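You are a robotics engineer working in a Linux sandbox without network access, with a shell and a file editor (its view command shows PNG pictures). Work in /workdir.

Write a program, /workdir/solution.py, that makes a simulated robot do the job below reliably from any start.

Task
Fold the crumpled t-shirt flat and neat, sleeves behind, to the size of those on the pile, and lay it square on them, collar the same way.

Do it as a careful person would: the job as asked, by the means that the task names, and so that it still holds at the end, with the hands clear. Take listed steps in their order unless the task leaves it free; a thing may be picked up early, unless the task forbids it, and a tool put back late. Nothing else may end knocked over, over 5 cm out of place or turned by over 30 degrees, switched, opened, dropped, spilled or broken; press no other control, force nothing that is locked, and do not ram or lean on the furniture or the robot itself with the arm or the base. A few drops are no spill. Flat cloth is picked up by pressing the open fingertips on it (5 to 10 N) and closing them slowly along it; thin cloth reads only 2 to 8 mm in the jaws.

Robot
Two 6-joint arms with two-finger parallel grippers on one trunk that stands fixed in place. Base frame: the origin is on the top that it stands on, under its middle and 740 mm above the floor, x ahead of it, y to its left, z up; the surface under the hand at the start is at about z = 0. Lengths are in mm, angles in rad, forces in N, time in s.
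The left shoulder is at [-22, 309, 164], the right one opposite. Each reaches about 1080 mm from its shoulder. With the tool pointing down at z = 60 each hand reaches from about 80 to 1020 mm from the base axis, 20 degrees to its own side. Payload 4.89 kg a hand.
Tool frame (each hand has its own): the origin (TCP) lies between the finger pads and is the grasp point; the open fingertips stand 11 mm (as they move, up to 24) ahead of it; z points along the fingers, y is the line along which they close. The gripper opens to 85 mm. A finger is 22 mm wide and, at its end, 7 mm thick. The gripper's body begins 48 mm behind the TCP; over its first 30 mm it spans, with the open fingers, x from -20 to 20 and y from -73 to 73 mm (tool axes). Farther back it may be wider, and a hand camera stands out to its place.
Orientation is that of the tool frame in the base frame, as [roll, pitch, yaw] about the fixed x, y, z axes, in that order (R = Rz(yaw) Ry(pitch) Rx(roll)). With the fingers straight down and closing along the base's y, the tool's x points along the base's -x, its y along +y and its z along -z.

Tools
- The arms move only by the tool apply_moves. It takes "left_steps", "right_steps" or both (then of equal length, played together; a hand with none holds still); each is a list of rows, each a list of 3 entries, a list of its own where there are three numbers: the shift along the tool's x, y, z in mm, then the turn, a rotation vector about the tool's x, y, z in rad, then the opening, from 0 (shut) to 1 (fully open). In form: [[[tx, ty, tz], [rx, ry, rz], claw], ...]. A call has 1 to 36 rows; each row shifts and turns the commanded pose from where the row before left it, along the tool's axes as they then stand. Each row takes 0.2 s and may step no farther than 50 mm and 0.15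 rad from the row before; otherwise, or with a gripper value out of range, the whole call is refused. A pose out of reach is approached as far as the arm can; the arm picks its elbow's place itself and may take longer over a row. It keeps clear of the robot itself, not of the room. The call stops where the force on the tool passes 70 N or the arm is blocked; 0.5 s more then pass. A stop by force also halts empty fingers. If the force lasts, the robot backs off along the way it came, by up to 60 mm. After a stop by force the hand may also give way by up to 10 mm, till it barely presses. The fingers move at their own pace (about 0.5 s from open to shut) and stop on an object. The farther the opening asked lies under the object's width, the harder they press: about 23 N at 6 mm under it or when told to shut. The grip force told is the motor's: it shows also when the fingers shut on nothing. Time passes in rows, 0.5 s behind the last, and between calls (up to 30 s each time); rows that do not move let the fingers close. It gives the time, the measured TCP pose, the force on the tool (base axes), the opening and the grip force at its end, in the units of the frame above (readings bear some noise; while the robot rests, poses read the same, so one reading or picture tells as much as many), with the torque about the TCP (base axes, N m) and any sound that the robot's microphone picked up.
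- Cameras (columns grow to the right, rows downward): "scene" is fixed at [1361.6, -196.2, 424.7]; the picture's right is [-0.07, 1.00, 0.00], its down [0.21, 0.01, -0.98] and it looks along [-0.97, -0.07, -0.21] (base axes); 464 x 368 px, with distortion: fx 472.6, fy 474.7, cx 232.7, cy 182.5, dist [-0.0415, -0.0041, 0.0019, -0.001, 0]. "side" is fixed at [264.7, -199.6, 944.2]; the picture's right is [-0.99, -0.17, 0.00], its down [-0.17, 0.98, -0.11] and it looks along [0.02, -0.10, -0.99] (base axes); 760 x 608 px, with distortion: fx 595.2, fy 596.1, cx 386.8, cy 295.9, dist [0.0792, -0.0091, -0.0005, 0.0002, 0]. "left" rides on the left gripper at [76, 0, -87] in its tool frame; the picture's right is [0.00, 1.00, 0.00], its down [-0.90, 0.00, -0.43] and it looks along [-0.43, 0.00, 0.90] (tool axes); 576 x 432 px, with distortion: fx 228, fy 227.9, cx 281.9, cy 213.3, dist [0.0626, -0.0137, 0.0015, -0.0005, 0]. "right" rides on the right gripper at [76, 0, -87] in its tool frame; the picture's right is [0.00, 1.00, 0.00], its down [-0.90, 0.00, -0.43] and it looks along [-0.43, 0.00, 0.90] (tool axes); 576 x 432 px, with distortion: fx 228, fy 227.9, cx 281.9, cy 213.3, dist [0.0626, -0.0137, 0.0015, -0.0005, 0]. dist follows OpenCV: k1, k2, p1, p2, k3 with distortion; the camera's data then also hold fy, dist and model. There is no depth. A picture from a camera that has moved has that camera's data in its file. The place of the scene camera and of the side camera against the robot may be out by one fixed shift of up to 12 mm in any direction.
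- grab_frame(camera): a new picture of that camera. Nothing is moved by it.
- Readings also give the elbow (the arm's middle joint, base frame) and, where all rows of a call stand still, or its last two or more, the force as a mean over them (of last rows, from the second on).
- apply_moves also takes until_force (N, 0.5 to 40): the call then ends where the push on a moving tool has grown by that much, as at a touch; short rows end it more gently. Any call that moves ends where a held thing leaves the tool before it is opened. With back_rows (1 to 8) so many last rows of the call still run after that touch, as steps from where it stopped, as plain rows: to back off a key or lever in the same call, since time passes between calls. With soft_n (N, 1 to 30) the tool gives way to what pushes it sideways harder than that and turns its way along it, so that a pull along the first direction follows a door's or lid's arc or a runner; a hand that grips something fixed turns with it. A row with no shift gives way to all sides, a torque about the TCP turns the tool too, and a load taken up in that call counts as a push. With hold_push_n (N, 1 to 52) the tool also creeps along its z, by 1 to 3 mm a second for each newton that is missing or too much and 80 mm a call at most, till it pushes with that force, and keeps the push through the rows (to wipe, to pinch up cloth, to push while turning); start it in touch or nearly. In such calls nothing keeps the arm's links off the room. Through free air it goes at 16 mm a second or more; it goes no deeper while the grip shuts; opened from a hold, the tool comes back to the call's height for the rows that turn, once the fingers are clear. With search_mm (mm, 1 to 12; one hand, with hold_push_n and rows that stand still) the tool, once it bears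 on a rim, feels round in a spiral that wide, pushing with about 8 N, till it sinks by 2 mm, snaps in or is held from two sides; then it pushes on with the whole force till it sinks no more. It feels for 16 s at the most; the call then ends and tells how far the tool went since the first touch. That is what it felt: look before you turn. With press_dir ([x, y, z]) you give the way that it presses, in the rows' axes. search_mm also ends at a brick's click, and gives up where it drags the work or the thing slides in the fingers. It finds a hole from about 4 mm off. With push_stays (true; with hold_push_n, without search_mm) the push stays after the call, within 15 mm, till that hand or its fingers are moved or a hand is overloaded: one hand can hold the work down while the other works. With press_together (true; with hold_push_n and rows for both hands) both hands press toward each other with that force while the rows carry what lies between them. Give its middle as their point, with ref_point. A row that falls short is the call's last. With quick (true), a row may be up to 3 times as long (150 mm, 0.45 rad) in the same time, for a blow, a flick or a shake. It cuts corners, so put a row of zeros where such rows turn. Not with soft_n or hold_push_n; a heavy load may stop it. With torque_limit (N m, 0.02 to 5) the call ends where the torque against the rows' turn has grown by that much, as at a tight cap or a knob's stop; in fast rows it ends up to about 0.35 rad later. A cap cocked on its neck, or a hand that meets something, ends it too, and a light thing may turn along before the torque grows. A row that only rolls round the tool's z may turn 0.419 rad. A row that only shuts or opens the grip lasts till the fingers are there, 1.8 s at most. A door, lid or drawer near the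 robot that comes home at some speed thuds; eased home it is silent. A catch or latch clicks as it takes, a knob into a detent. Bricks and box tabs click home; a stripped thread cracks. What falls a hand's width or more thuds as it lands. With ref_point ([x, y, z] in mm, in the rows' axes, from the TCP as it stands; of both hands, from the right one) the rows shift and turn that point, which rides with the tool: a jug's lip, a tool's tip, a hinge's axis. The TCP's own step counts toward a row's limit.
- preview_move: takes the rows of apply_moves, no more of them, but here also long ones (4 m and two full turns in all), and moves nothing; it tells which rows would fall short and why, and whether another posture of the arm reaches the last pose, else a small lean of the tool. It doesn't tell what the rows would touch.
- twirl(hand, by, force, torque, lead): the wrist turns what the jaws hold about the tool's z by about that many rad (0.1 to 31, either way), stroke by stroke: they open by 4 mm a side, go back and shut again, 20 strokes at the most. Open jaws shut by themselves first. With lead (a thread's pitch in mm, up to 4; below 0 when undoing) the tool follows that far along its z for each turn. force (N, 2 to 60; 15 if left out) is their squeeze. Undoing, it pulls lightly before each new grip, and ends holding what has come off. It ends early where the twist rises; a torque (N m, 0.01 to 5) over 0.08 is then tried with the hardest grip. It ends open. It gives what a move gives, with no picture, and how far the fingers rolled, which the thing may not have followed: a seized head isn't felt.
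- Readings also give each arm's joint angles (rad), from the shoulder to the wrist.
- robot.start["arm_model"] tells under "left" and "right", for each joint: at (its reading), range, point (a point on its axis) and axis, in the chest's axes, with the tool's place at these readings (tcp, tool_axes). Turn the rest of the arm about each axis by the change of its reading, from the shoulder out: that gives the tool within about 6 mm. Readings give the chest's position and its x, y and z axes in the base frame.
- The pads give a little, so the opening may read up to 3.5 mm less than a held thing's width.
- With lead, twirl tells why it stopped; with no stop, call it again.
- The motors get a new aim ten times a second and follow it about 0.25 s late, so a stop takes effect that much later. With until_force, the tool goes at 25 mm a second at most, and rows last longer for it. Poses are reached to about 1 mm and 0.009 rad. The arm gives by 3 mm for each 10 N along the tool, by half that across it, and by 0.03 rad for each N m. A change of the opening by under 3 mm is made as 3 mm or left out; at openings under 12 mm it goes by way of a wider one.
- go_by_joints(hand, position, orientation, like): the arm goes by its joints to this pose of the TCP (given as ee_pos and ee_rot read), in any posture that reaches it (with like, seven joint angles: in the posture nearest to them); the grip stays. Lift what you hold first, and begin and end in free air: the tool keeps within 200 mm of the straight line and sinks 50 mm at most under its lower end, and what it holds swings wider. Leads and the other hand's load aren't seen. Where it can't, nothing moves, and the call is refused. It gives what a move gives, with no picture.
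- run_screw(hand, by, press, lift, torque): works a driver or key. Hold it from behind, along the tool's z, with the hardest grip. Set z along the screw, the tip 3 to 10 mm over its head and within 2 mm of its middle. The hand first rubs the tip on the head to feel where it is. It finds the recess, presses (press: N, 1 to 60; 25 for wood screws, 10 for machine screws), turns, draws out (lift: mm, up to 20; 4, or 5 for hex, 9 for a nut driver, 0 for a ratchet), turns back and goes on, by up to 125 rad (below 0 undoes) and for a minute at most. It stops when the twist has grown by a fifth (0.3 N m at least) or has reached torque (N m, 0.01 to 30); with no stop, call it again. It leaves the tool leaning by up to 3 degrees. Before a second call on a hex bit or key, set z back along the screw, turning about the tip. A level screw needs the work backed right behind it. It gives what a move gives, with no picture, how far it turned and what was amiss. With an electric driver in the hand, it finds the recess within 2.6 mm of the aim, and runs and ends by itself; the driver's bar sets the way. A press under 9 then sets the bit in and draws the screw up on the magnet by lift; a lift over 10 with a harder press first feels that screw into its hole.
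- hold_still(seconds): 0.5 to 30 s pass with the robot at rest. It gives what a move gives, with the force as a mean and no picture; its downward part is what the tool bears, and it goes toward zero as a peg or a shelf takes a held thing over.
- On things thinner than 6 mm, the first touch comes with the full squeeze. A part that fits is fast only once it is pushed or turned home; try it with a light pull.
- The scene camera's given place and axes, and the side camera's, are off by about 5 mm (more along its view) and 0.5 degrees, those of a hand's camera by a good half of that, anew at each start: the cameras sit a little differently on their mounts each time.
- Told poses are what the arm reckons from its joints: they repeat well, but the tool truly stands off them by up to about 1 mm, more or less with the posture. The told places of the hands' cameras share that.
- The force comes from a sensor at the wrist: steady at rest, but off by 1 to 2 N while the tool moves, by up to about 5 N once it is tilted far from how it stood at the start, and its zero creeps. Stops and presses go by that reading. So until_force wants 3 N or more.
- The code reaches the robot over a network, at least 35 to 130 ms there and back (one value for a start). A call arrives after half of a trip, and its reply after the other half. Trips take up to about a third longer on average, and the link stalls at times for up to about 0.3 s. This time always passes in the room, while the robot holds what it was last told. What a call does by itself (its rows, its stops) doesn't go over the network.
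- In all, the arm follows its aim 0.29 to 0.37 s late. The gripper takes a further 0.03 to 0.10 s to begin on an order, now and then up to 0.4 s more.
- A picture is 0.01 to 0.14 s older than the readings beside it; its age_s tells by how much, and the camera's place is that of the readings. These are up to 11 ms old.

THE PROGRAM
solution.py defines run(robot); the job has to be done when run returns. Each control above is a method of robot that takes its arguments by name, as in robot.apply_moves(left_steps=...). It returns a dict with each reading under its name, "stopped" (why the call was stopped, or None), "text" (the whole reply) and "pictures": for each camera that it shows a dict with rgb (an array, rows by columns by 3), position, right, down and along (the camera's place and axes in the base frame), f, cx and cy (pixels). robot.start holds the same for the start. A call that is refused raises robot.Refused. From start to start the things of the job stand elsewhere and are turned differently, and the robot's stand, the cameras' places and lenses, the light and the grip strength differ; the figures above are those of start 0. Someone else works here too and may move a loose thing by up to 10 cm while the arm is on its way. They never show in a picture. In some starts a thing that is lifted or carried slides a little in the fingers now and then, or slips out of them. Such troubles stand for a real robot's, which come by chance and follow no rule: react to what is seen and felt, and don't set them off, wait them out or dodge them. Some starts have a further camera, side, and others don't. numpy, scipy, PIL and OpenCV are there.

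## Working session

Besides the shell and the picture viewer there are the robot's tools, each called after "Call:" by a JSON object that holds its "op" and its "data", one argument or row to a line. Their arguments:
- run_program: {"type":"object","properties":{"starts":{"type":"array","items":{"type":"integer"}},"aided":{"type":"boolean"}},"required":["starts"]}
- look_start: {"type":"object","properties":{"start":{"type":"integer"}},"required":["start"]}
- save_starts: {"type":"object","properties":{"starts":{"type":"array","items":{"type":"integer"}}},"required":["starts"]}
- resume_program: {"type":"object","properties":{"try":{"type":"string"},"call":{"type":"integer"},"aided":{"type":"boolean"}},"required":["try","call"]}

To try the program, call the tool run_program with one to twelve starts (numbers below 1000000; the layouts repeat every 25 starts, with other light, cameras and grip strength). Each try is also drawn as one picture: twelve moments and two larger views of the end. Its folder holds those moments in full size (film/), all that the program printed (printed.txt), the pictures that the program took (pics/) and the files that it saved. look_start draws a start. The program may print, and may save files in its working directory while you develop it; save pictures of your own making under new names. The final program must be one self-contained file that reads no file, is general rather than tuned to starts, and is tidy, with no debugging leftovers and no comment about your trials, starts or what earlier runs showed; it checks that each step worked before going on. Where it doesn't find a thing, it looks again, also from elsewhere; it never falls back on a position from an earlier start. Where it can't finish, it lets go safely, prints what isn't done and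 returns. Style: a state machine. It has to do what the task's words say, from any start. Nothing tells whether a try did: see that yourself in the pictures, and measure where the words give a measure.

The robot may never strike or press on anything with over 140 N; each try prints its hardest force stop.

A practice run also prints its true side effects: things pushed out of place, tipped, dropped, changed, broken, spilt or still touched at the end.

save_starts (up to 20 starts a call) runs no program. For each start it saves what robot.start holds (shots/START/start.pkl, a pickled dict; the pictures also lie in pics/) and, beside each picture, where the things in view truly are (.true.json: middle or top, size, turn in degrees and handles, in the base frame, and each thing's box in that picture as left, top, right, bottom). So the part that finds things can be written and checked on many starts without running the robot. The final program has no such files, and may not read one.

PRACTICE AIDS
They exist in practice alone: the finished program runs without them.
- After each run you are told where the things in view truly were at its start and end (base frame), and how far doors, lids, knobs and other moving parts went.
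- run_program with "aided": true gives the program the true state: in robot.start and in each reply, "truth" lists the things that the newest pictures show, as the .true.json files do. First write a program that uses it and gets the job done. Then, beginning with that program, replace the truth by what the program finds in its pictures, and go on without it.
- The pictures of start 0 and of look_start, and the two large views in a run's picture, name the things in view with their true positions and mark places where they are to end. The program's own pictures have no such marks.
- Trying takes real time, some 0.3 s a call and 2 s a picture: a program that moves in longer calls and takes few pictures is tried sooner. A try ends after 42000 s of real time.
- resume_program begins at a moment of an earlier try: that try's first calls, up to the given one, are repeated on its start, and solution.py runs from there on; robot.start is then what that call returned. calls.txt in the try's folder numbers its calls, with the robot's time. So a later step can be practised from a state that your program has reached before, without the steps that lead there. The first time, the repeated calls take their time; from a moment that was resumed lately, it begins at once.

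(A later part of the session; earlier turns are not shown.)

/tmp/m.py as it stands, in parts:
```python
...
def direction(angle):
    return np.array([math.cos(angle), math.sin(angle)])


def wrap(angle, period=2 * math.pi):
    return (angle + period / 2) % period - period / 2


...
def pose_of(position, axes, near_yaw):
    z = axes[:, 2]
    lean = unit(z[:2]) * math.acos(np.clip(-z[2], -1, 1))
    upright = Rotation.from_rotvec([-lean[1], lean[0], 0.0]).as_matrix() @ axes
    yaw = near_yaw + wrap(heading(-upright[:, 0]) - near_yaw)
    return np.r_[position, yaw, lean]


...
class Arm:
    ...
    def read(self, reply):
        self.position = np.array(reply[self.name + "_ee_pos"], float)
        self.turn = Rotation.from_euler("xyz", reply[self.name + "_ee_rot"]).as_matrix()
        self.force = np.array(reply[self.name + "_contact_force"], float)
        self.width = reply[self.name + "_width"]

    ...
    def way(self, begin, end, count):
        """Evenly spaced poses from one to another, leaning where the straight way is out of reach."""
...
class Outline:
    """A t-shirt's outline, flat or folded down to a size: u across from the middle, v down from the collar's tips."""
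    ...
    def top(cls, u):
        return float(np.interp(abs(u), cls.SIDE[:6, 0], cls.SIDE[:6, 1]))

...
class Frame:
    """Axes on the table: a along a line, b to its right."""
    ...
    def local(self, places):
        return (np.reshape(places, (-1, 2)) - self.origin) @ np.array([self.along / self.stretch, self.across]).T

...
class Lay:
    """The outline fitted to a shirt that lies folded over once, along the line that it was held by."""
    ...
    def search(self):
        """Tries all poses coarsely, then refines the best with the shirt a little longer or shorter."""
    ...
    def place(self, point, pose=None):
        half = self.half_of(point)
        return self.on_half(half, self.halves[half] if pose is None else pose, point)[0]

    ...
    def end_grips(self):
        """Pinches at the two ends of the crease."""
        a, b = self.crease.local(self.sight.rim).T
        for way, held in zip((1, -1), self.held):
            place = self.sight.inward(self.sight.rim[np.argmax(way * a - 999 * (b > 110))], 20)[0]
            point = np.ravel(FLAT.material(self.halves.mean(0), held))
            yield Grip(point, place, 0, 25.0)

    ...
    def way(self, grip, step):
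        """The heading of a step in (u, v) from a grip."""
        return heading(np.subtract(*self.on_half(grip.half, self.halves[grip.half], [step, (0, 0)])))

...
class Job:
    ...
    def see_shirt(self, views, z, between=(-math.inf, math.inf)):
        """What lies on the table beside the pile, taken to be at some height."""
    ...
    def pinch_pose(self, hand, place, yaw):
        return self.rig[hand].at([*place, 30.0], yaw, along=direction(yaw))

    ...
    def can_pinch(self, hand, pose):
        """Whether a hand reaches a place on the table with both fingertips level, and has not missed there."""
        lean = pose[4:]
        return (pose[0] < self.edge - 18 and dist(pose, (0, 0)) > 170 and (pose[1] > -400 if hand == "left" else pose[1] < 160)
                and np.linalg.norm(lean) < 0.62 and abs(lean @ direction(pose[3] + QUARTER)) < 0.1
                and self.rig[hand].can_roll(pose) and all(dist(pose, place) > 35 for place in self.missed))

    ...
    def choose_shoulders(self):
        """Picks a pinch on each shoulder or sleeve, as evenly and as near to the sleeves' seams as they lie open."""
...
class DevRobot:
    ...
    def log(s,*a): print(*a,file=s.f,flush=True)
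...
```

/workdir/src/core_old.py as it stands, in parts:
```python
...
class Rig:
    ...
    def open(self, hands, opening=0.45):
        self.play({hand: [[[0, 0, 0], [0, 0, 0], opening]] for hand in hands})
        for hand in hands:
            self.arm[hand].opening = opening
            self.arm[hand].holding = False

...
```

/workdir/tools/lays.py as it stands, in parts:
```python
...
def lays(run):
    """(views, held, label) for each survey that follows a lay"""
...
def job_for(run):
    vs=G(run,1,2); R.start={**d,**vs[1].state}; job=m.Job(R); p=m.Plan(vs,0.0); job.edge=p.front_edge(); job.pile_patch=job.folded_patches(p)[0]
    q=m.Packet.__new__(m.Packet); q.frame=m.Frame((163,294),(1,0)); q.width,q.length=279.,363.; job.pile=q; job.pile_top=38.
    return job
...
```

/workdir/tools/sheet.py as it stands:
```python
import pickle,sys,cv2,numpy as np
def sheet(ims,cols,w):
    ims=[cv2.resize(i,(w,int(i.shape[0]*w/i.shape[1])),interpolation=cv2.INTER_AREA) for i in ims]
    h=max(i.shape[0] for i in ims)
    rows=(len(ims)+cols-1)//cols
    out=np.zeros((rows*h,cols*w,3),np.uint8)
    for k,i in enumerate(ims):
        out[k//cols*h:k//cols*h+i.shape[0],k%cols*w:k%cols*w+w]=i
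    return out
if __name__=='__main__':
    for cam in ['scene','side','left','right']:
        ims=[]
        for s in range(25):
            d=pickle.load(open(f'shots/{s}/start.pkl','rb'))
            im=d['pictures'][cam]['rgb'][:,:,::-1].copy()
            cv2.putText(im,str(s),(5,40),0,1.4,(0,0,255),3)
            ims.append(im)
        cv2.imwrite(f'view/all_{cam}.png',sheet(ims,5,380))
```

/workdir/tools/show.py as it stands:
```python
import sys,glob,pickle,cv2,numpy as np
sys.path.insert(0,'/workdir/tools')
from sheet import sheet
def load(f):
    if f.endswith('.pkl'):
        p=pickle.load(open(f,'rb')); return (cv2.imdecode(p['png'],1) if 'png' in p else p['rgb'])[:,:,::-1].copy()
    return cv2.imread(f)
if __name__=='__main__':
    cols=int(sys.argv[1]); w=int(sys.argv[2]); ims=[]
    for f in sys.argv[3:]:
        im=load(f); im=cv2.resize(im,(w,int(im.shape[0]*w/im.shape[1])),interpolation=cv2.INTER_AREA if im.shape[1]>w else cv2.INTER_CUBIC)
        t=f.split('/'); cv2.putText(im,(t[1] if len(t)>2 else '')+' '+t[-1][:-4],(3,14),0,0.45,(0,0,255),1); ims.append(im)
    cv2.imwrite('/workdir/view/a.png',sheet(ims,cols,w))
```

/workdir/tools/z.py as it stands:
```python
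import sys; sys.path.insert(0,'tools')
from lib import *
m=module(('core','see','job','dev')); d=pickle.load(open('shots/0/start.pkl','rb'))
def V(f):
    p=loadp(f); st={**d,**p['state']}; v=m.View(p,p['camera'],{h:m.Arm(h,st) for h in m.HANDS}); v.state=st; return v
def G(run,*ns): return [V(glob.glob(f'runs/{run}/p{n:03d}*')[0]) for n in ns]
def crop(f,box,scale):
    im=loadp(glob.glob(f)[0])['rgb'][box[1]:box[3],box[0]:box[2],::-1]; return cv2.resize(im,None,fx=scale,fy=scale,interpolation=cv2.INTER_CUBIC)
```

View /workdir/view/a.png

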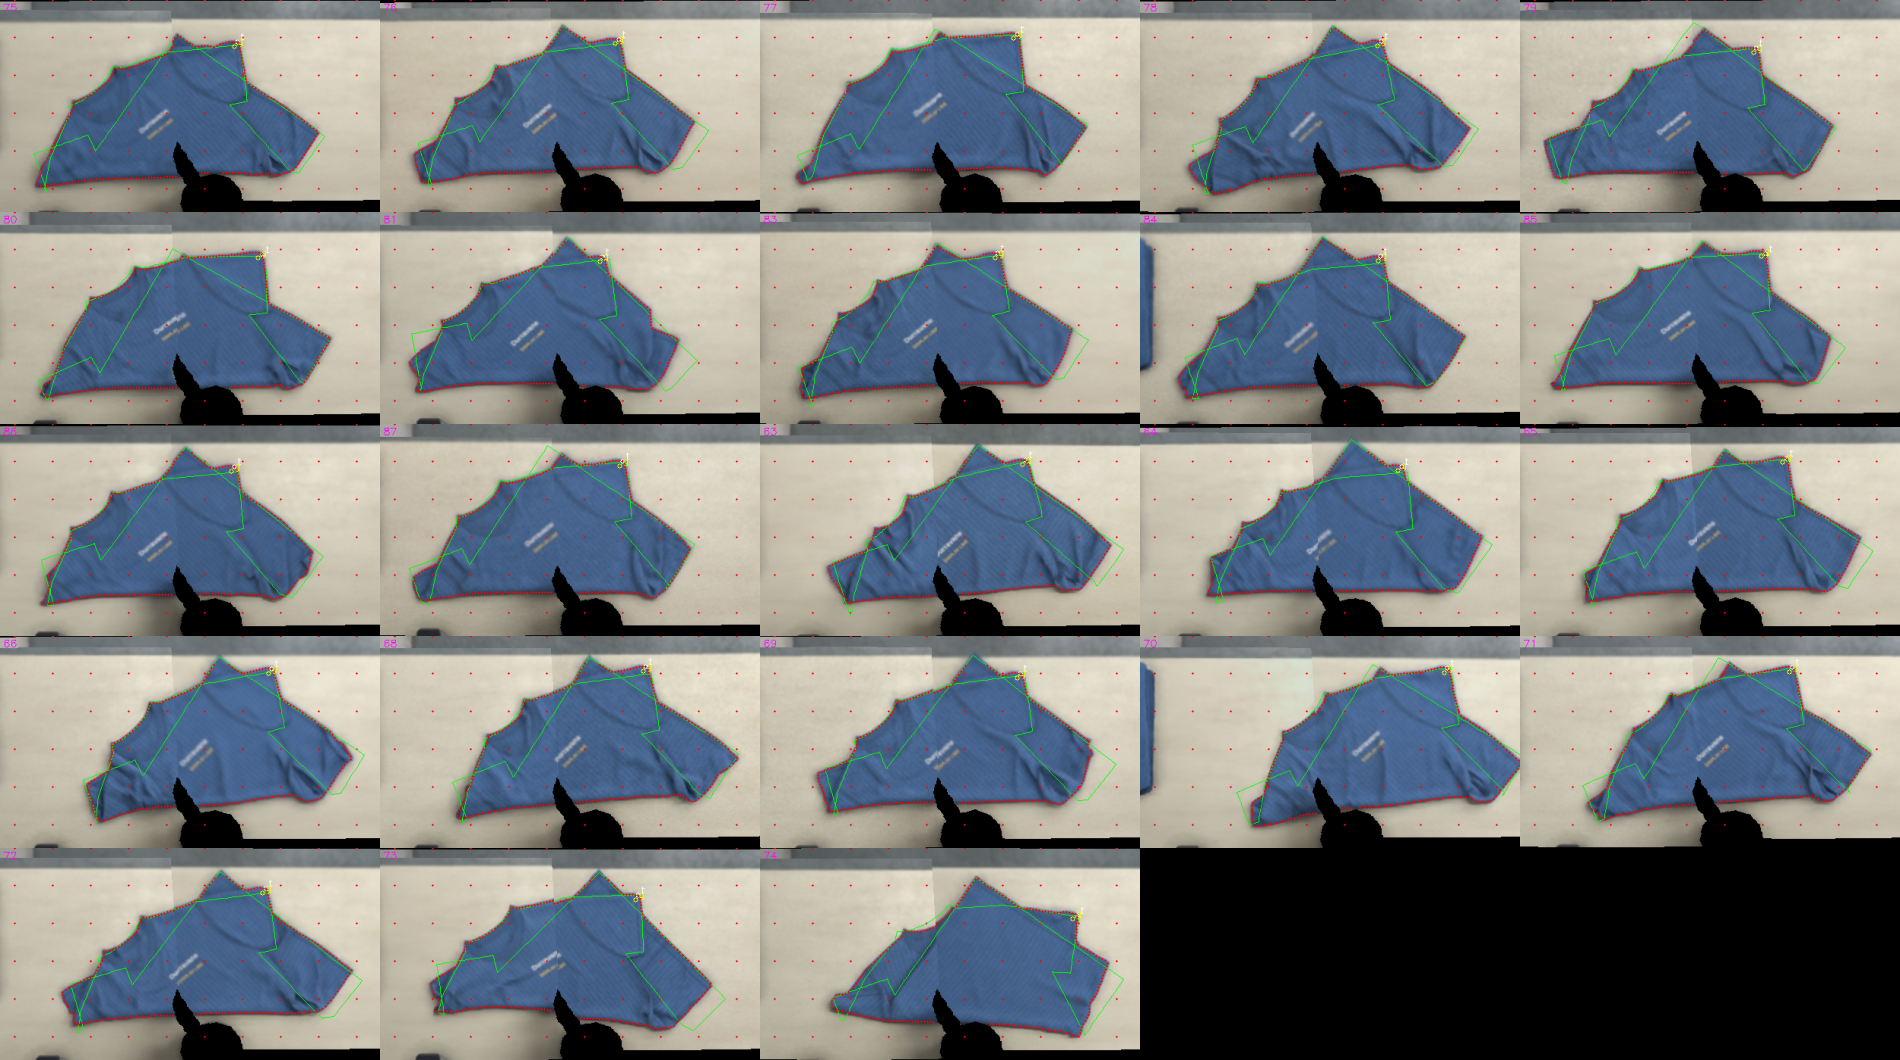

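```bash
cd /workdir && cat > tools/t42.py <<'E'
exec(open('tools/lays.py').read())
import ast
for run in sys.argv[1:]:
    job=job_for(run); log=open(f'runs/{run}/log.txt').read()
    f=glob.glob(f'runs/{run}/p*_take_waist_left.pkl')
    if not f: continue
    v=V(f[0]); job.see_shirt([v],2.0); S=job.sight; B=S.border
    rows=re.findall(r'take_waist n=\d+ push L\[(\S+) (\S+) \S+\].*R\[(\S+) (\S+) \S+\]',log)[-1]
    L,Rr=np.array(rows,float).reshape(2,2)
    yc=(L[1]+Rr[1])/2
    out=[]
    fits=[]
    for s in(1,-1):
        on=(B[:,0]>220)&(B[:,0]<470)&(s*(B[:,1]-yc)>150)
        k,o=np.polyfit(B[on,0],B[on,1],1); fits.append((k,o)); out.append(f'side {k:.3f} y420={k*420+o:.0f} n={on.sum()}')
    on=(B[:,0]<200)&(np.abs(B[:,1]-yc)<190)
    k,o=np.polyfit(B[on,1],B[on,0],1); out.append(f'hem {-k:.3f} x={k*yc+o:.0f} n={on.sum()} res {np.std(B[on,0]-k*B[on,1]-o):.1f}')
    dl,dr=L[0]-(k*L[1]+o),Rr[0]-(k*Rr[1]+o)
    pin=-(L[0]-Rr[0])/(L[1]-Rr[1])
    t=ast.literal_eval(re.findall(r'pic \d+ left take_side (.*)',log)[-1])[0]
    g=re.search(r'fold \[ *(\S+) +(\S+) *\] (\S+)',log); fo=m.Frame((float(g[1]),float(g[2])),m.direction(math.radians(float(g[3]))))
    loc=fo.local(np.array(t)[:,:2]).round()
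    print(run[-2:],*out,f'| pinchrot {pin:.3f} d {dl:.0f} {dr:.0f} | true HR {loc[0]} HL {loc[1]} N {loc[4]}',re.search(r'l \d+ sk \S+ as \S+',log)[0])
E
python3 tools/t42.py 023_start{75,77,80,83,87,76,78,79,81,84,86}; grep -h 'pic.*scene lay_by_hem' runs/023_start{75,77,80,83,87}/log.txt; grep -h 'lay_by_hem n=2' runs/023_start{75,77,80,83,87}/log.txt
```

```text
75 side 0.023 y420=120 n=124 side 0.054 y420=-356 n=77 hem 0.035 x=126 n=172 res 0.7 | pinchrot -0.000 d 293 277 | true HR [ 295. -219.] HL [281. 244.] N [359.  -5.] l 382 sk 0.032 as -7
77 side 0.027 y420=111 n=124 side 0.029 y420=-362 n=72 hem 0.030 x=137 n=190 res 2.0 | pinchrot -0.002 d 291 277 | true HR [ 296. -235.] HL [280. 255.] N [359. -14.] l 380 sk 0.036 as 3
80 side -0.027 y420=111 n=124 side -0.003 y420=-354 n=83 hem 0.029 x=133 n=190 res 1.6 | pinchrot 0.005 d 281 270 | true HR [ 309. -242.] HL [306. 235.] N [337.  -5.] l 356 sk 0.021 as -4
83 side -0.036 y420=91 n=124 side -0.000 y420=-386 n=51 hem 0.082 x=129 n=172 res 1.9 | pinchrot -0.000 d 302 266 | true HR [ 284. -251.] HL [292. 239.] N [361.   9.] l 382 sk -0.050 as 12
87 side -0.037 y420=97 n=124 side -0.026 y420=-377 n=57 hem 0.040 x=142 n=189 res 0.8 | pinchrot -0.000 d 287 270 | true HR [ 294. -244.] HL [291. 245.] N [366. -13.] l 378 sk 0.050 as -2
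76 side -0.017 y420=70 n=124 side -0.057 y420=-350 n=61 hem 0.045 x=141 n=187 res 2.6 | pinchrot -0.030 d 283 255 | true HR [ 288. -165.] HL [270. 228.] N [364.  57.] l 350 sk -0.050 as -17
78 side -0.019 y420=79 n=124 side -0.033 y420=-353 n=70 hem 0.027 x=143 n=190 res 3.8 | pinchrot -0.013 d 283 267 | true HR [ 283. -245.] HL [309. 212.] N [332.  30.] l 347 sk -0.107 as 10
79 side 0.047 y420=106 n=124 side 0.038 y420=-343 n=91 hem 0.046 x=140 n=189 res 0.9 | pinchrot -0.002 d 287 268 | true HR [ 292. -213.] HL [276. 226.] N [361.  -1.] l 379 sk 0.011 as -4
81 side 0.103 y420=111 n=135 side 0.022 y420=-355 n=67 hem -0.166 x=171 n=159 res 2.5 | pinchrot 0.007 d 205 279 | true HR [ 302. -229.] HL [293. 252.] N [346.  -0.] l 362 sk 0.025 as -4
84 side -0.019 y420=51 n=124 side -0.028 y420=-407 n=50 hem 0.006 x=136 n=132 res 0.8 | pinchrot -0.005 d 285 281 | true HR [ 301. -243.] HL [304. 221.] N [349.  20.] l 367 sk -0.057 as -3
86 side 0.002 y420=77 n=124 side -0.037 y420=-364 n=43 hem 0.044 x=140 n=186 res 3.7 | pinchrot -0.031 d 290 260 | true HR [ 304. -230.] HL [287. 235.] N [368.  -3.] l 378 sk -0.007 as -1
#68 pic 16 scene lay_by_hem ([[621, 121, 680], [609, -363, 685], [709, -336, 136], [688, 133, 161], [684, -99, 48]], 0.15)
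#70 pic 17 scene lay_by_hem ([[158, 123, 7], [146, -362, 20], [589, -316, -122], [561, 160, -104], [565, -105, -225]], 0.61)
#49 pic 13 scene lay_by_hem ([[629, 136, 685], [617, -373, 682], [707, -355, 134], [715, 120, 154], [693, -82, 52]], 0.16)
#51 pic 14 scene lay_by_hem ([[164, 137, 5], [150, -374, 15], [586, -369, -120], [580, 127, -117], [560, -108, -224]], 0.62)
#53 pic 13 scene lay_by_hem ([[619, 136, 683], [628, -351, 681], [735, -340, 175], [691, 113, 163], [661, -112, 69]], 0.13)
#55 pic 14 scene lay_by_hem ([[156, 134, 5], [161, -350, 7], [585, -321, -84], [599, 136, -91], [557, -133, -199]], 0.61)
#53 pic 17 scene lay_by_hem ([[603, 128, 696], [628, -376, 683], [720, -374, 164], [719, 91, 149], [685, -132, 53]], 0.16)
#55 pic 18 scene lay_by_hem ([[148, 127, 23], [155, -375, 2], [553, -437, -102], [576, 98, -120], [556, -152, -218]], 0.62)
#50 pic 13 scene lay_by_hem ([[609, 134, 692], [628, -367, 680], [716, -366, 145], [721, 108, 142], [696, -133, 48]], 0.16)
#52 pic 14 scene lay_by_hem ([[150, 133, 17], [159, -368, 7], [589, -376, -105], [589, 105, -129], [558, -151, -226]], 0.62)
#69 [ 6704] t=160.5 lay_by_hem n=24  L[143 114 35] w4.0 F[2.0 -1.5 1.8] R[165 -358 35] w2.9 F[1.6 2.2 0.5] 
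#50 [ 5317] t=107.9 lay_by_hem n=24  L[151 116 35] w3.7 F[0.8 -2.6 1.0] R[171 -355 34] w2.3 F[3.1 2.2 0.7] 
#54 [ 5566] t=115.1 lay_by_hem n=24  L[146 121 35] w3.5 F[0.9 -3.5 0.9] R[166 -349 35] w3.2 F[0.9 2.9 -1.7] 
#54 [ 4525] t=97.0 lay_by_hem n=24  L[148 113 35] w2.8 F[0.7 -2.7 0.2] R[167 -358 34] w3.2 F[0.7 3.6 -1.6] 
#51 [ 4610] t=98.8 lay_by_hem n=24  L[149 114 34] w3.2 F[0.7 -2.4 0.2] R[170 -356 34] w3.5 F[0.7 1.6 -0.9] 
```

```bash
cd /workdir && for s in 75 77 80 83 87; do echo == $s; grep -h 'take_hem' runs/023_start$s/log.txt | cut -c1-180; done; python3 - <<'E'
import glob,re,cv2,sys
sys.path.insert(0,'tools')
from sheet import sheet
ims=[]
for s in (75,77,80,83,87):
    log=open(f'runs/023_start{s}/log.txt').read()
    for n in re.findall(r'\n\s+(\d+) t=[\d.]+ take_hem>',log):
        im=cv2.imread(f'runs/023_start{s}/v{int(n):02d}.jpg')[:,150:620]
        im=cv2.resize(im,None,fx=1.3,fy=1.3)
        cv2.putText(im,str(s),(5,40),0,0.8,(0,0,255),2); ims.append(im)
cv2.imwrite(f'view/b.png',sheet(ims,3,611))
E
```

```text
== 75
-- take_hem at call 58
#59 [ 6095] t=139.3 take_hem n=11  L[400 37 466] w35.5 F[0.6 -0.3 -0.5] R[400 -364 468] w36.4 F[-0.5 -0.5 -0.3] 
#60 pic 14 left take_hem ([[363, 57, 9], [399, -395, 2], [176, -455, 25], [166, 114, 10], [224, -151, 36]], 0.37)
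#61 pic 15 right take_hem ([[363, 57, 9], [399, -395, 2], [176, -455, 25], [166, 114, 10], [224, -151, 36]], 0.37)
#62 [ 6189] t=142.5 take_hem n=10  L[334 44 27] w35.5 F[0.1 0.3 0.9] R[383 -390 28] w36.4 F[0.0 -0.2 0.2] 
#63 [ 6369] t=148.4 take_hem n=9 push L[334 43 27] w4.0 F[0.2 0.7 5.2] R[384 -390 26] w2.9 F[-0.1 -0.2 2.4] 
   6 t=148.4 take_hem>lay_by_hem w 474 st 456 at [ 380. -171.] 6.7
== 77
-- take_hem at call 39
#40 [ 3457] t=83.9 take_hem n=10  L[399 19 467] w35.6 F[-0.4 -0.7 0.1] R[400 -381 468] w36.3 F[0.0 0.4 -0.1] 
#41 pic 11 left take_hem ([[457, 27, 9], [393, -449, 2], [166, -453, 14], [186, 139, 15], [243, -102, 26]], 0.42)
#42 pic 12 right take_hem ([[457, 27, 9], [393, -449, 2], [166, -453, 14], [186, 139, 15], [243, -102, 26]], 0.42)
#43 [ 3493] t=87.3 take_hem n=11  L[432 7 27] w35.6 F[0.0 -0.4 1.1] R[382 -428 28] w36.3 F[0.4 -0.1 0.3] 
#44 [ 4117] t=95.1 take_hem n=9 push L[432 6 27] w3.9 F[-1.7 0.7 5.9] R[382 -428 27] w4.4 F[-1.7 0.4 6.2] 
   4 t=95.1 take_hem>lay_by_hem w 475 st 472 at [ 428. -214.] -6.7
== 80
-- take_hem at call 41
#42 [ 3869] t=86.2 take_hem n=10  L[399 -3 467] w35.9 F[0.2 0.1 -0.1] R[400 -402 468] w35.9 F[0.3 -0.7 0.0] 
#43 pic 11 left take_hem ([[415, 4, 14], [405, -465, 2], [194, -517, 1], [165, 93, 25], [170, -191, 38]], 0.43)
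#44 pic 12 right take_hem ([[415, 4, 14], [405, -465, 2], [194, -517, 1], [165, 93, 25], [170, -191, 38]], 0.43)
#45 [ 3998] t=89.1 take_hem n=10  L[394 -6 26] w35.9 F[-0.4 -0.8 1.4] R[382 -450 28] w35.9 F[0.1 -0.1 0.8] 
#46 [ 4367] t=94.0 take_hem n=9 push L[394 -6 27] w2.4 F[-1.4 0.1 7.4] R[383 -450 27] w1.9 F[0.6 -0.5 5.8] 
#47 [ 4468] t=95.6 take_hem n=5  L[387 -11 27] w41.3 F[0.3 0.1 0.2] R[378 -448 28] w41.3 F[-0.4 -0.1 0.7] 
#48 [ 5017] t=103.3 take_hem n=9 push L[388 -12 26] w5.9 F[0.8 0.0 7.5] R[378 -448 27] w3.2 F[0.4 0.2 3.6] 
   4 t=103.3 take_hem>lay_by_hem w 482 st 486 at [ 409. -230.] -1.5
== 83
-- take_hem at call 43
#44 [ 3414] t=77.9 take_hem n=10  L[399 -56 469] w35.6 F[0.9 0.4 -0.6] R[398 -456 468] w36.0 F[0.1 -0.2 0.1] 
#45 pic 15 left take_hem ([[462, -5, 17], [483, -488, 2], [175, -590, 1], [137, 28, 12], [175, -260, 7]], 0.55)
#46 pic 16 right take_hem ([[462, -5, 17], [483, -488, 2], [175, -590, 1], [137, 28, 12], [175, -260, 7]], 0.55)
#47 [ 3584] t=81.0 take_hem n=10  L[453 -26 28] w35.6 F[0.4 0.8 0.0] R[456 -464 28] w36.0 F[0.5 -0.2 0.5] 
#48 [ 3859] t=85.0 take_hem n=9 push L[454 -26 27] w2.8 F[-1.2 -0.6 7.4] R[457 -464 26] w3.6 F[-0.3 0.4 7.2] 
   4 t=85.0 take_hem>lay_by_hem w 476 st 436 at [ 476. -246.] 0.5
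== 87
-- take_hem at call 40
#41 [ 3438] t=80.4 take_hem n=10  L[400 -81 468] w36.0 F[0.0 -0.3 -0.5] R[399 -482 468] w36.0 F[0.0 -0.1 -0.2] 
#42 pic 11 left take_hem ([[404, -52, 16], [440, -528, 5], [165, -592, 1], [134, 83, 14], [182, -262, 7]], 0.46)
#43 pic 12 right take_hem ([[404, -52, 16], [440, -528, 5], [165, -592, 1], [134, 83, 14], [182, -262, 7]], 0.46)
#44 [ 3597] t=83.4 take_hem n=10  L[393 -74 28] w36.0 F[0.2 0.0 0.2] R[416 -508 28] w36.0 F[-0.1 0.2 0.5] 
#45 [ 3830] t=86.5 take_hem n=9 push L[394 -74 26] w3.5 F[-0.4 1.1 7.0] R[417 -509 26] w4.0 F[-1.9 0.8 8.6] 
   4 t=86.5 take_hem>lay_by_hem w 473 st 470 at [ 426. -291.] 3.2
```

```bash
cd /workdir && for s in 77 83 87 86 81; do ls runs/023_start$s | grep 'turn_about\|stack' | tr '\n' ' '; echo; done; python3 tools/show.py 4 470 $(for s in 83 87 86 81; do ls runs/023_start$s/p*_turn_about_left.pkl runs/023_start$s/p*_turn_about_scene.pkl; ls runs/023_start$s/p*_stack_left.pkl | head -1;  ls runs/023_start$s/p*_stack_right.pkl | head -1; done)
```

```text
p023_turn_about_right.pkl p024_turn_about_left.pkl p025_turn_about_scene.pkl p026_stack_scene.pkl p027_stack_scene.pkl p028_stack_scene.pkl p029_stack_scene.pkl p030_stack_left.pkl p031_stack_right.pkl p032_stack_scene.pkl p033_stack_side.pkl p034_stack_left.pkl p035_stack_right.pkl p036_stack_scene.pkl p037_stack_side.pkl 
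p027_turn_about_right.pkl p028_turn_about_left.pkl p029_turn_about_scene.pkl p030_stack_scene.pkl p031_stack_scene.pkl p032_stack_scene.pkl p033_stack_scene.pkl p034_stack_left.pkl p035_stack_right.pkl p036_stack_scene.pkl p037_stack_side.pkl p038_stack_left.pkl p039_stack_right.pkl p040_stack_scene.pkl p041_stack_side.pkl p042_stack_left.pkl p043_stack_right.pkl p044_stack_scene.pkl p045_stack_side.pkl 
p023_turn_about_right.pkl p024_turn_about_left.pkl p025_turn_about_scene.pkl p026_stack_scene.pkl p027_stack_scene.pkl p028_stack_scene.pkl p029_stack_scene.pkl p030_stack_left.pkl p031_stack_right.pkl p032_stack_scene.pkl p033_stack_side.pkl p034_stack_left.pkl p035_stack_right.pkl p036_stack_scene.pkl p037_stack_side.pkl p038_stack_left.pkl p039_stack_right.pkl p040_stack_scene.pkl p041_stack_side.pkl 
p019_turn_about_right.pkl p020_turn_about_left.pkl p021_turn_about_scene.pkl p022_stack_scene.pkl p023_stack_scene.pkl p024_stack_scene.pkl p025_stack_scene.pkl p026_stack_left.pkl p027_stack_right.pkl p028_stack_scene.pkl p029_stack_side.pkl p030_stack_left.pkl p031_stack_right.pkl p032_stack_scene.pkl p033_stack_side.pkl p034_stack_left.pkl p035_stack_right.pkl p036_stack_scene.pkl p037_stack_side.pkl 
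p019_turn_about_right.pkl p020_turn_about_left.pkl p021_turn_about_scene.pkl p022_stack_scene.pkl p023_stack_scene.pkl p024_stack_scene.pkl p025_stack_scene.pkl p026_stack_left.pkl p027_stack_right.pkl p028_stack_scene.pkl p029_stack_side.pkl p030_stack_left.pkl p031_stack_right.pkl p032_stack_scene.pkl p033_stack_side.pkl p034_stack_left.pkl p035_stack_right.pkl p036_stack_scene.pkl p037_stack_side.pkl 
```

View /workdir/view/a.png

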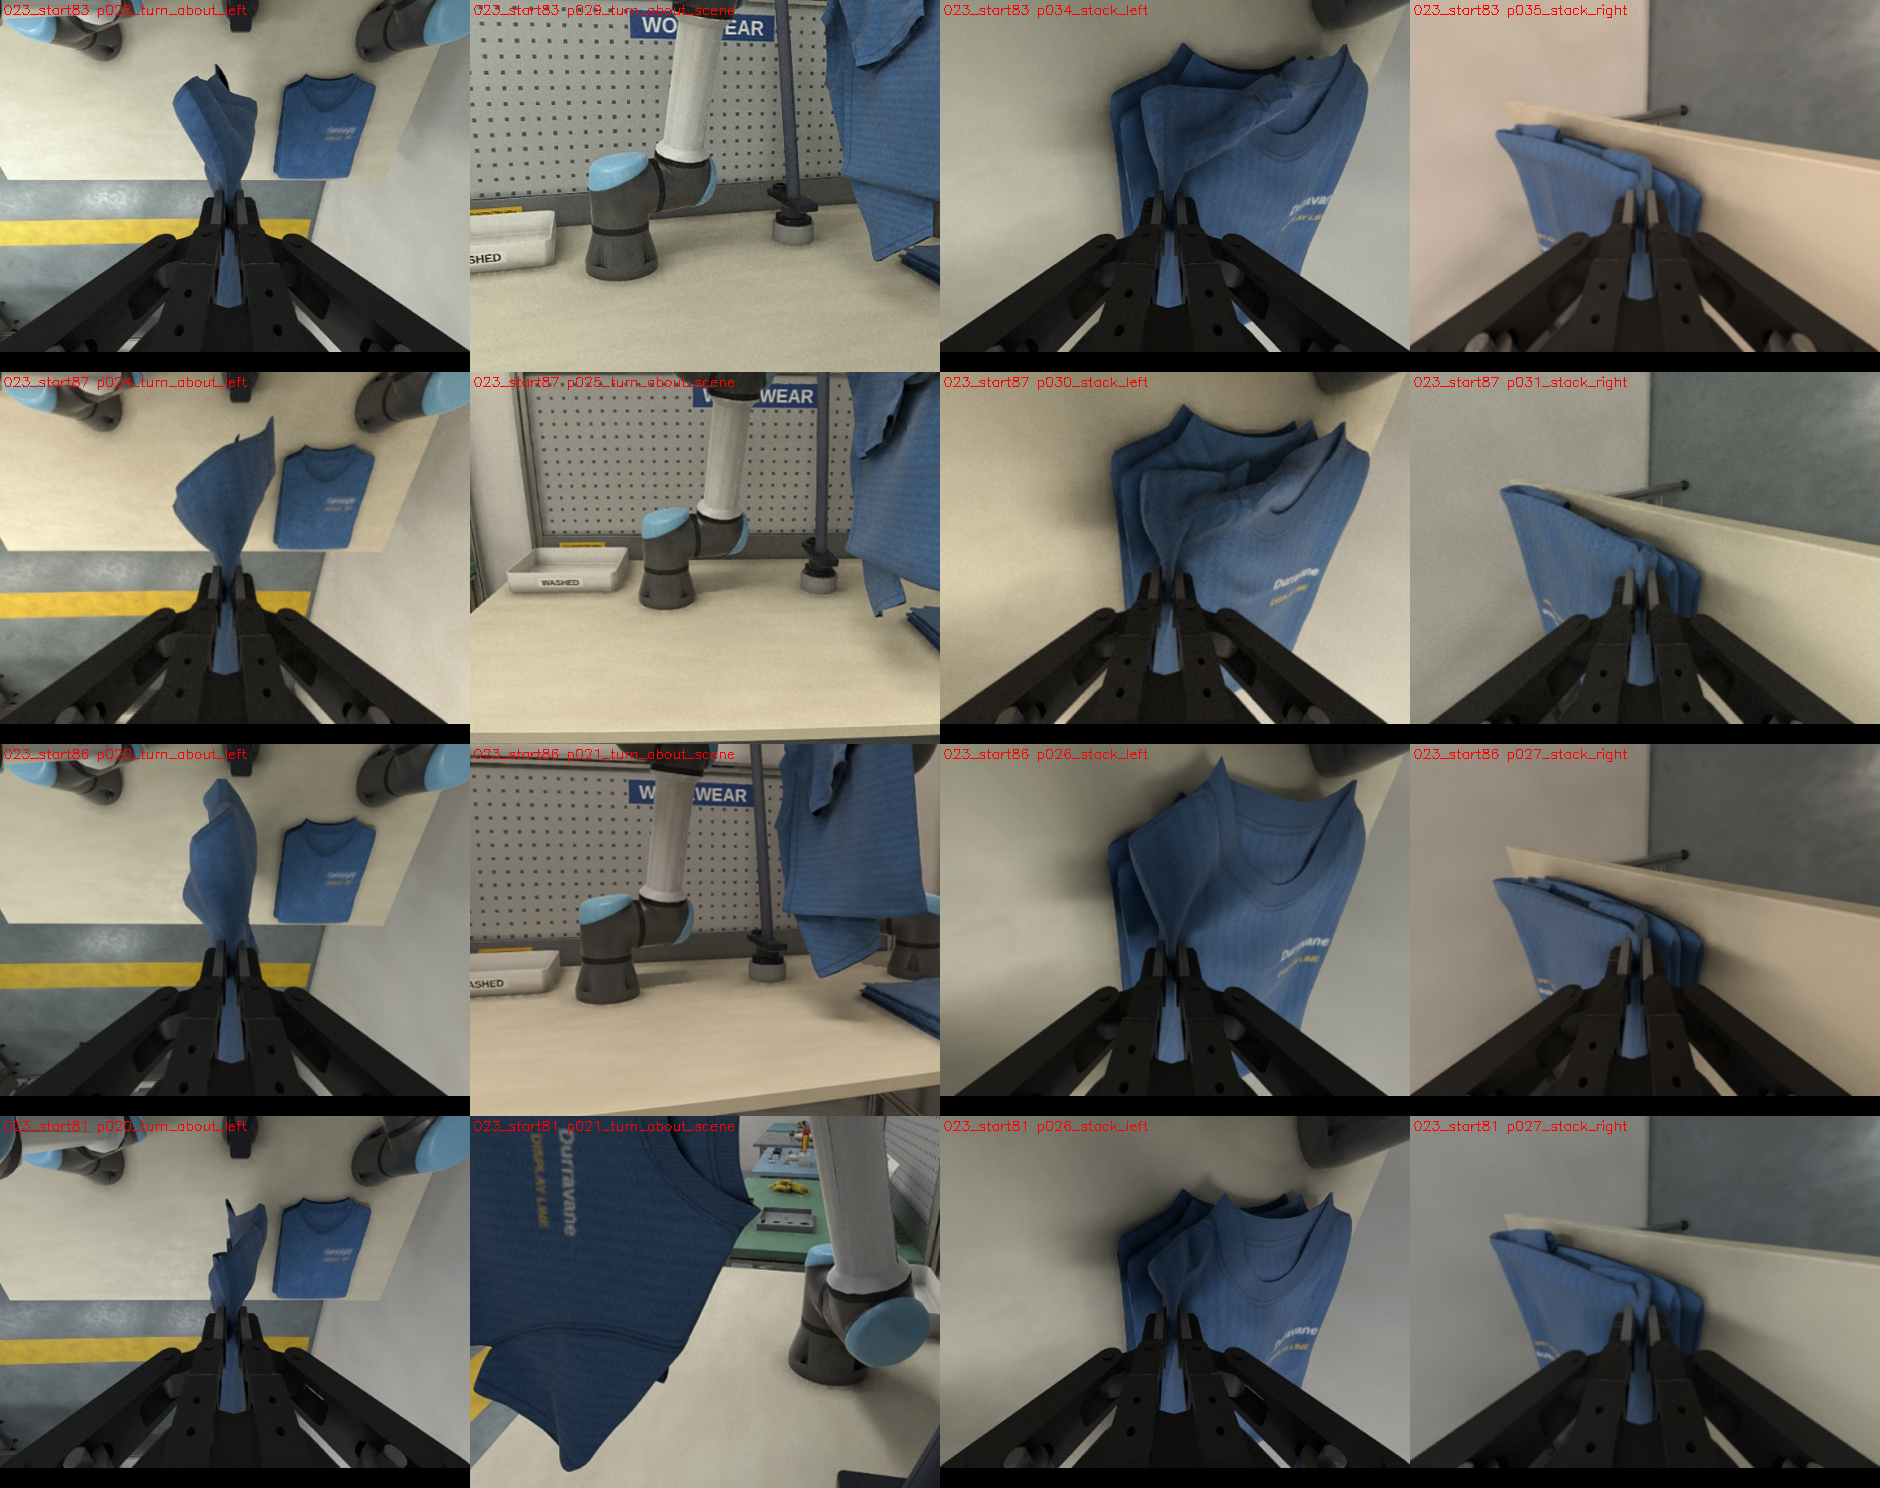

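```bash
cd /workdir && cat > tools/t43.py <<'E'
exec(open('tools/lays.py').read())
for run in sys.argv[1:]:
    job=job_for(run)
    for pics,ends,lab in lays(run):
        vs=G(run,*pics); job.see_shirt(vs,4.0)
        for a in job.rig.arm.values(): a.read(vs[1].state); a.pose=m.pose_of(a.position,a.turn,0.)
        job.lay=lay=m.Lay(job.sight,ends); job.missed=[]
        points = [(side * u, m.Outline.top(u) + depth) for side in (1, -1) for depth in (23, 48) for u in (175, 205, 230, 260, 300, 330)]
        gs=[g for g in [*map(lay.grip, points), *lay.end_grips()] if g]
        print(run,lab,job.choose_shoulders())
        for g in gs: 
            hand='left' if g.point[0]*lay.right_side>0 else 'right'
            y=m.wrap(lay.way(g,(1,0.4*np.sign(g.point[0])))+m.QUARTER,math.pi)-m.QUARTER
            print('   ',g.point.round(),g.place.round(),round(g.cost),hand,[int(job.can_pinch(hand,job.pinch_pose(hand,g.place,y+t))) for t in (0,.35,-.35,.7,-.7,1.05,-1.05)],round(y,2))
E
python3 tools/t43.py 023_start{75,85}; grep -h ' push ' runs/023_*/log.txt | awk '{for(i=1;i<=NF;i++) if($i ~ /^w[0-9]/) printf "%s ",$i; for(i=1;i<=NF;i++) if($i ~ /^n=/) print $(i-1),$i}' | awk '{k=$3; a[k]=a[k]" "$1"/"$2($4!="n=9"&&$4!="n=11"?"*":"")} END{for(k in a) print k,a[k]}' | sed 's/w//g'
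```

```text
023_start75 3 t=60.8 survey>draw_out mis 0.25 right 1.0 False
    [-300.  160.] [ 460. -433.] 8 right [1, 1, 1, 1, 1, 1, 1] -1.21
    [-330.  182.] [ 461. -470.] 0 right [1, 1, 1, 1, 1, 1, 1] -1.21
    [-300.  185.] [ 440. -448.] 17 right [1, 1, 1, 1, 1, 1, 1] -1.21
    [-330.  207.] [ 441. -485.] 2 right [1, 1, 1, 1, 1, 1, 1] -1.21
    [309.  99.] [128.  16.] 25 left [0, 0, 0, 0, 0, 0, 0] -2.56
    [-202.  508.] [ 244. -672.] 25 right [1, 1, 1, 1, 1, 1, 1] -1.8
023_start75 5 t=108.8 survey>take_shoulders mis 0.27 right 1.0 True
    [175.  77.] [244. -90.] 0 left [1, 1, 1, 1, 1, 1, 1] -0.43
    [205.  91.] [214. -77.] 0 left [1, 1, 1, 1, 1, 1, 1] -0.43
    [230. 109.] [186. -72.] 0 left [1, 1, 1, 1, 1, 1, 1] -0.43
    [260. 131.] [147. -64.] 26 left [0, 0, 0, 0, 0, 0, 0] -0.43
    [175. 102.] [ 225. -106.] 0 left [1, 1, 1, 1, 1, 1, 1] -0.43
    [205. 116.] [195. -93.] 0 left [1, 1, 1, 1, 1, 1, 1] -0.43
    [230. 134.] [167. -88.] 12 left [1, 1, 1, 1, 1, 1, 1] -0.43
    [-175.   77.] [ 487. -340.] 7 right [1, 1, 1, 1, 1, 1, 1] -1.2
    [-205.   91.] [ 497. -367.] 15 right [1, 1, 1, 1, 1, 1, 1] -1.2
    [-230.  109.] [ 503. -397.] 16 right [1, 1, 1, 1, 1, 1, 1] -1.2
    [-260.  131.] [ 510. -435.] 15 right [1, 1, 1, 1, 1, 1, 1] -1.2
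    [-300.  160.] [ 515. -483.] 7 right [1, 1, 1, 1, 1, 1, 1] -1.2
    [-330.  182.] [ 520. -519.] 5 right [1, 1, 1, 1, 1, 1, 1] -1.2
    [-175.  102.] [ 468. -355.] 11 right [1, 1, 1, 1, 1, 1, 1] -1.2
    [-205.  116.] [ 479. -385.] 16 right [1, 1, 1, 1, 1, 1, 1] -1.2
    [-230.  134.] [ 486. -415.] 16 right [1, 1, 1, 1, 1, 1, 1] -1.2
    [-260.  156.] [ 492. -451.] 8 right [1, 1, 1, 1, 1, 1, 1] -1.2
    [-300.  185.] [ 497. -499.] 1 right [1, 1, 1, 1, 1, 1, 1] -1.2
    [-330.  207.] [ 499. -535.] 2 right [1, 1, 1, 1, 1, 1, 1] -1.2
    [390. 127.] [126. -68.] 25 left [0, 0, 0, 0, 0, 0, 0] -2.5
    [-219.  579.] [ 182. -684.] 25 right [1, 1, 1, 1, 1, 1, 1] -1.73
023_start85 3 t=56.9 survey>draw_out mis 0.23 right 1.0 False
    [-300.  160.] [ 470. -447.] 7 right [1, 1, 1, 1, 1, 1, 1] -1.27
    [-330.  182.] [ 469. -484.] 0 right [1, 1, 1, 1, 1, 1, 1] -1.27
    [-300.  185.] [ 449. -461.] 16 right [1, 1, 1, 1, 1, 1, 1] -1.27
    [-330.  207.] [ 449. -499.] 0 right [1, 1, 1, 1, 1, 1, 1] -1.27
    [311. 105.] [156.  18.] 25 left [0, 0, 0, 0, 0, 0, 0] -2.59
    [-205.  509.] [ 262. -654.] 25 right [1, 1, 1, 1, 1, 1, 1] -1.83
023_start85 5 t=103.6 survey>draw_out mis 0.20 right 1.0 False
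    [-175.   77.] [ 482. -258.] 0 right [1, 1, 1, 1, 1, 1, 1] -1.16
    [-205.   91.] [ 493. -282.] 0 right [1, 1, 1, 1, 1, 1, 1] -1.16
    [-230.  109.] [ 498. -313.] 2 right [1, 1, 1, 1, 1, 1, 1] -1.16
    [-260.  131.] [ 504. -349.] 0 right [1, 1, 1, 1, 1, 1, 1] -1.16
    [-300.  160.] [ 513. -398.] 0 right [1, 1, 1, 1, 1, 1, 1] -1.16
    [-330.  182.] [ 519. -437.] 2 right [1, 1, 1, 1, 1, 1, 1] -1.16
    [-175.  102.] [ 464. -273.] 0 right [1, 1, 1, 1, 1, 1, 1] -1.16
    [-205.  116.] [ 475. -300.] 2 right [1, 1, 1, 1, 1, 1, 1] -1.16
    [-230.  134.] [ 480. -331.] 1 right [1, 1, 1, 1, 1, 1, 1] -1.16
    [-260.  156.] [ 487. -368.] 7 right [1, 1, 1, 1, 1, 1, 1] -1.16
    [-300.  185.] [ 495. -416.] 0 right [1, 1, 1, 1, 1, 1, 1] -1.16
    [-330.  207.] [ 503. -454.] 0 right [1, 1, 1, 1, 1, 1, 1] -1.16
    [285. 112.] [160.  46.] 25 left [0, 0, 0, 0, 0, 0, 0] -2.77
    [-200.  617.] [ 182. -622.] 25 right [1, 1, 1, 1, 1, 1, 1] -2.01
023_start85 8 t=164.2 survey>take_corners mis 0.19 right 0.0 True
    [260. 131.] [ 200. -530.] 40 right [0, 1, 0, 1, 0, 1, 1] -1.87
    [-332.  151.] [190.  38.] 25 right [1, 1, 1, 1, 1, 1, 0] -1.11
    [383. 232.] [ 172. -590.] 25 right [1, 1, 1, 1, 0, 1, 1] -1.87
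take_hem  4.0/2.9 3.9/4.4 2.4/1.9 5.9/3.2 2.8/3.6 3.5/4.0
take_shoulders  6.0/5.2 5.5/3.2 2.7/3.2 3.6/3.2 3.2/3.2
dra_out  85.2/5.5 36.0/5.5 85.2/4.0 36.4/2.3 85.1/3.9 85.3/6.8 85.2/6.8 85.3/6.8 85.3/3.6 85.3/4.1 85.3/5.2 85.3/6.5 36.0/6.5 35.6/3.6 85.2/3.9 85.2/3.2
take_corners  3.2/2.0 3.2/2.0 3.2/2.3* 3.2/0.0 3.2/2.9 3.2/6.8 2.3/5.2 3.6/5.2 3.1/2.1 3.1/2.9 5.0/2.2 5.0/2.5 5.0/5.8* 3.3/0.0 3.3/2.1 3.3/2.7*
take_side  6.4/7.1 7.2/7.6 8.8/8.0 8.4/8.4 8.8/8.1 8.8/6.9 7.3/7.5 6.9/6.9 7.5/7.2
take_aist  6.5/2.9 6.5/4.3 2.3/2.3 7.5/2.3 3.2/2.0 3.2/6.8 3.2/2.3 3.2/3.2 2.9/2.5 2.9/6.8 2.4/2.0 6.0/2.0 6.0/2.4 6.0/5.2 3.5/3.2 3.5/2.7 3.6/2.1 3.6/2.9 3.6/3.2 3.2/2.8 4.7/2.9 4.7/2.9 2.4/2.4 4.5/2.4 4.5/2.4 4.5/3.3 2.8/3.5 2.8/2.5 2.8/3.5
take_tail  6.5/3.6 6.5/2.4 6.8/3.6 5.6/2.3 3.9/3.7 6.5/3.6 7.2/4.0 6.0/3.6 8.1/3.5 6.0/3.6 7.6/3.6 7.5/4.7 4.3/3.6 6.5/2.5 6.1/3.6 3.6/3.2 5.7/3.6 3.5/3.2
```

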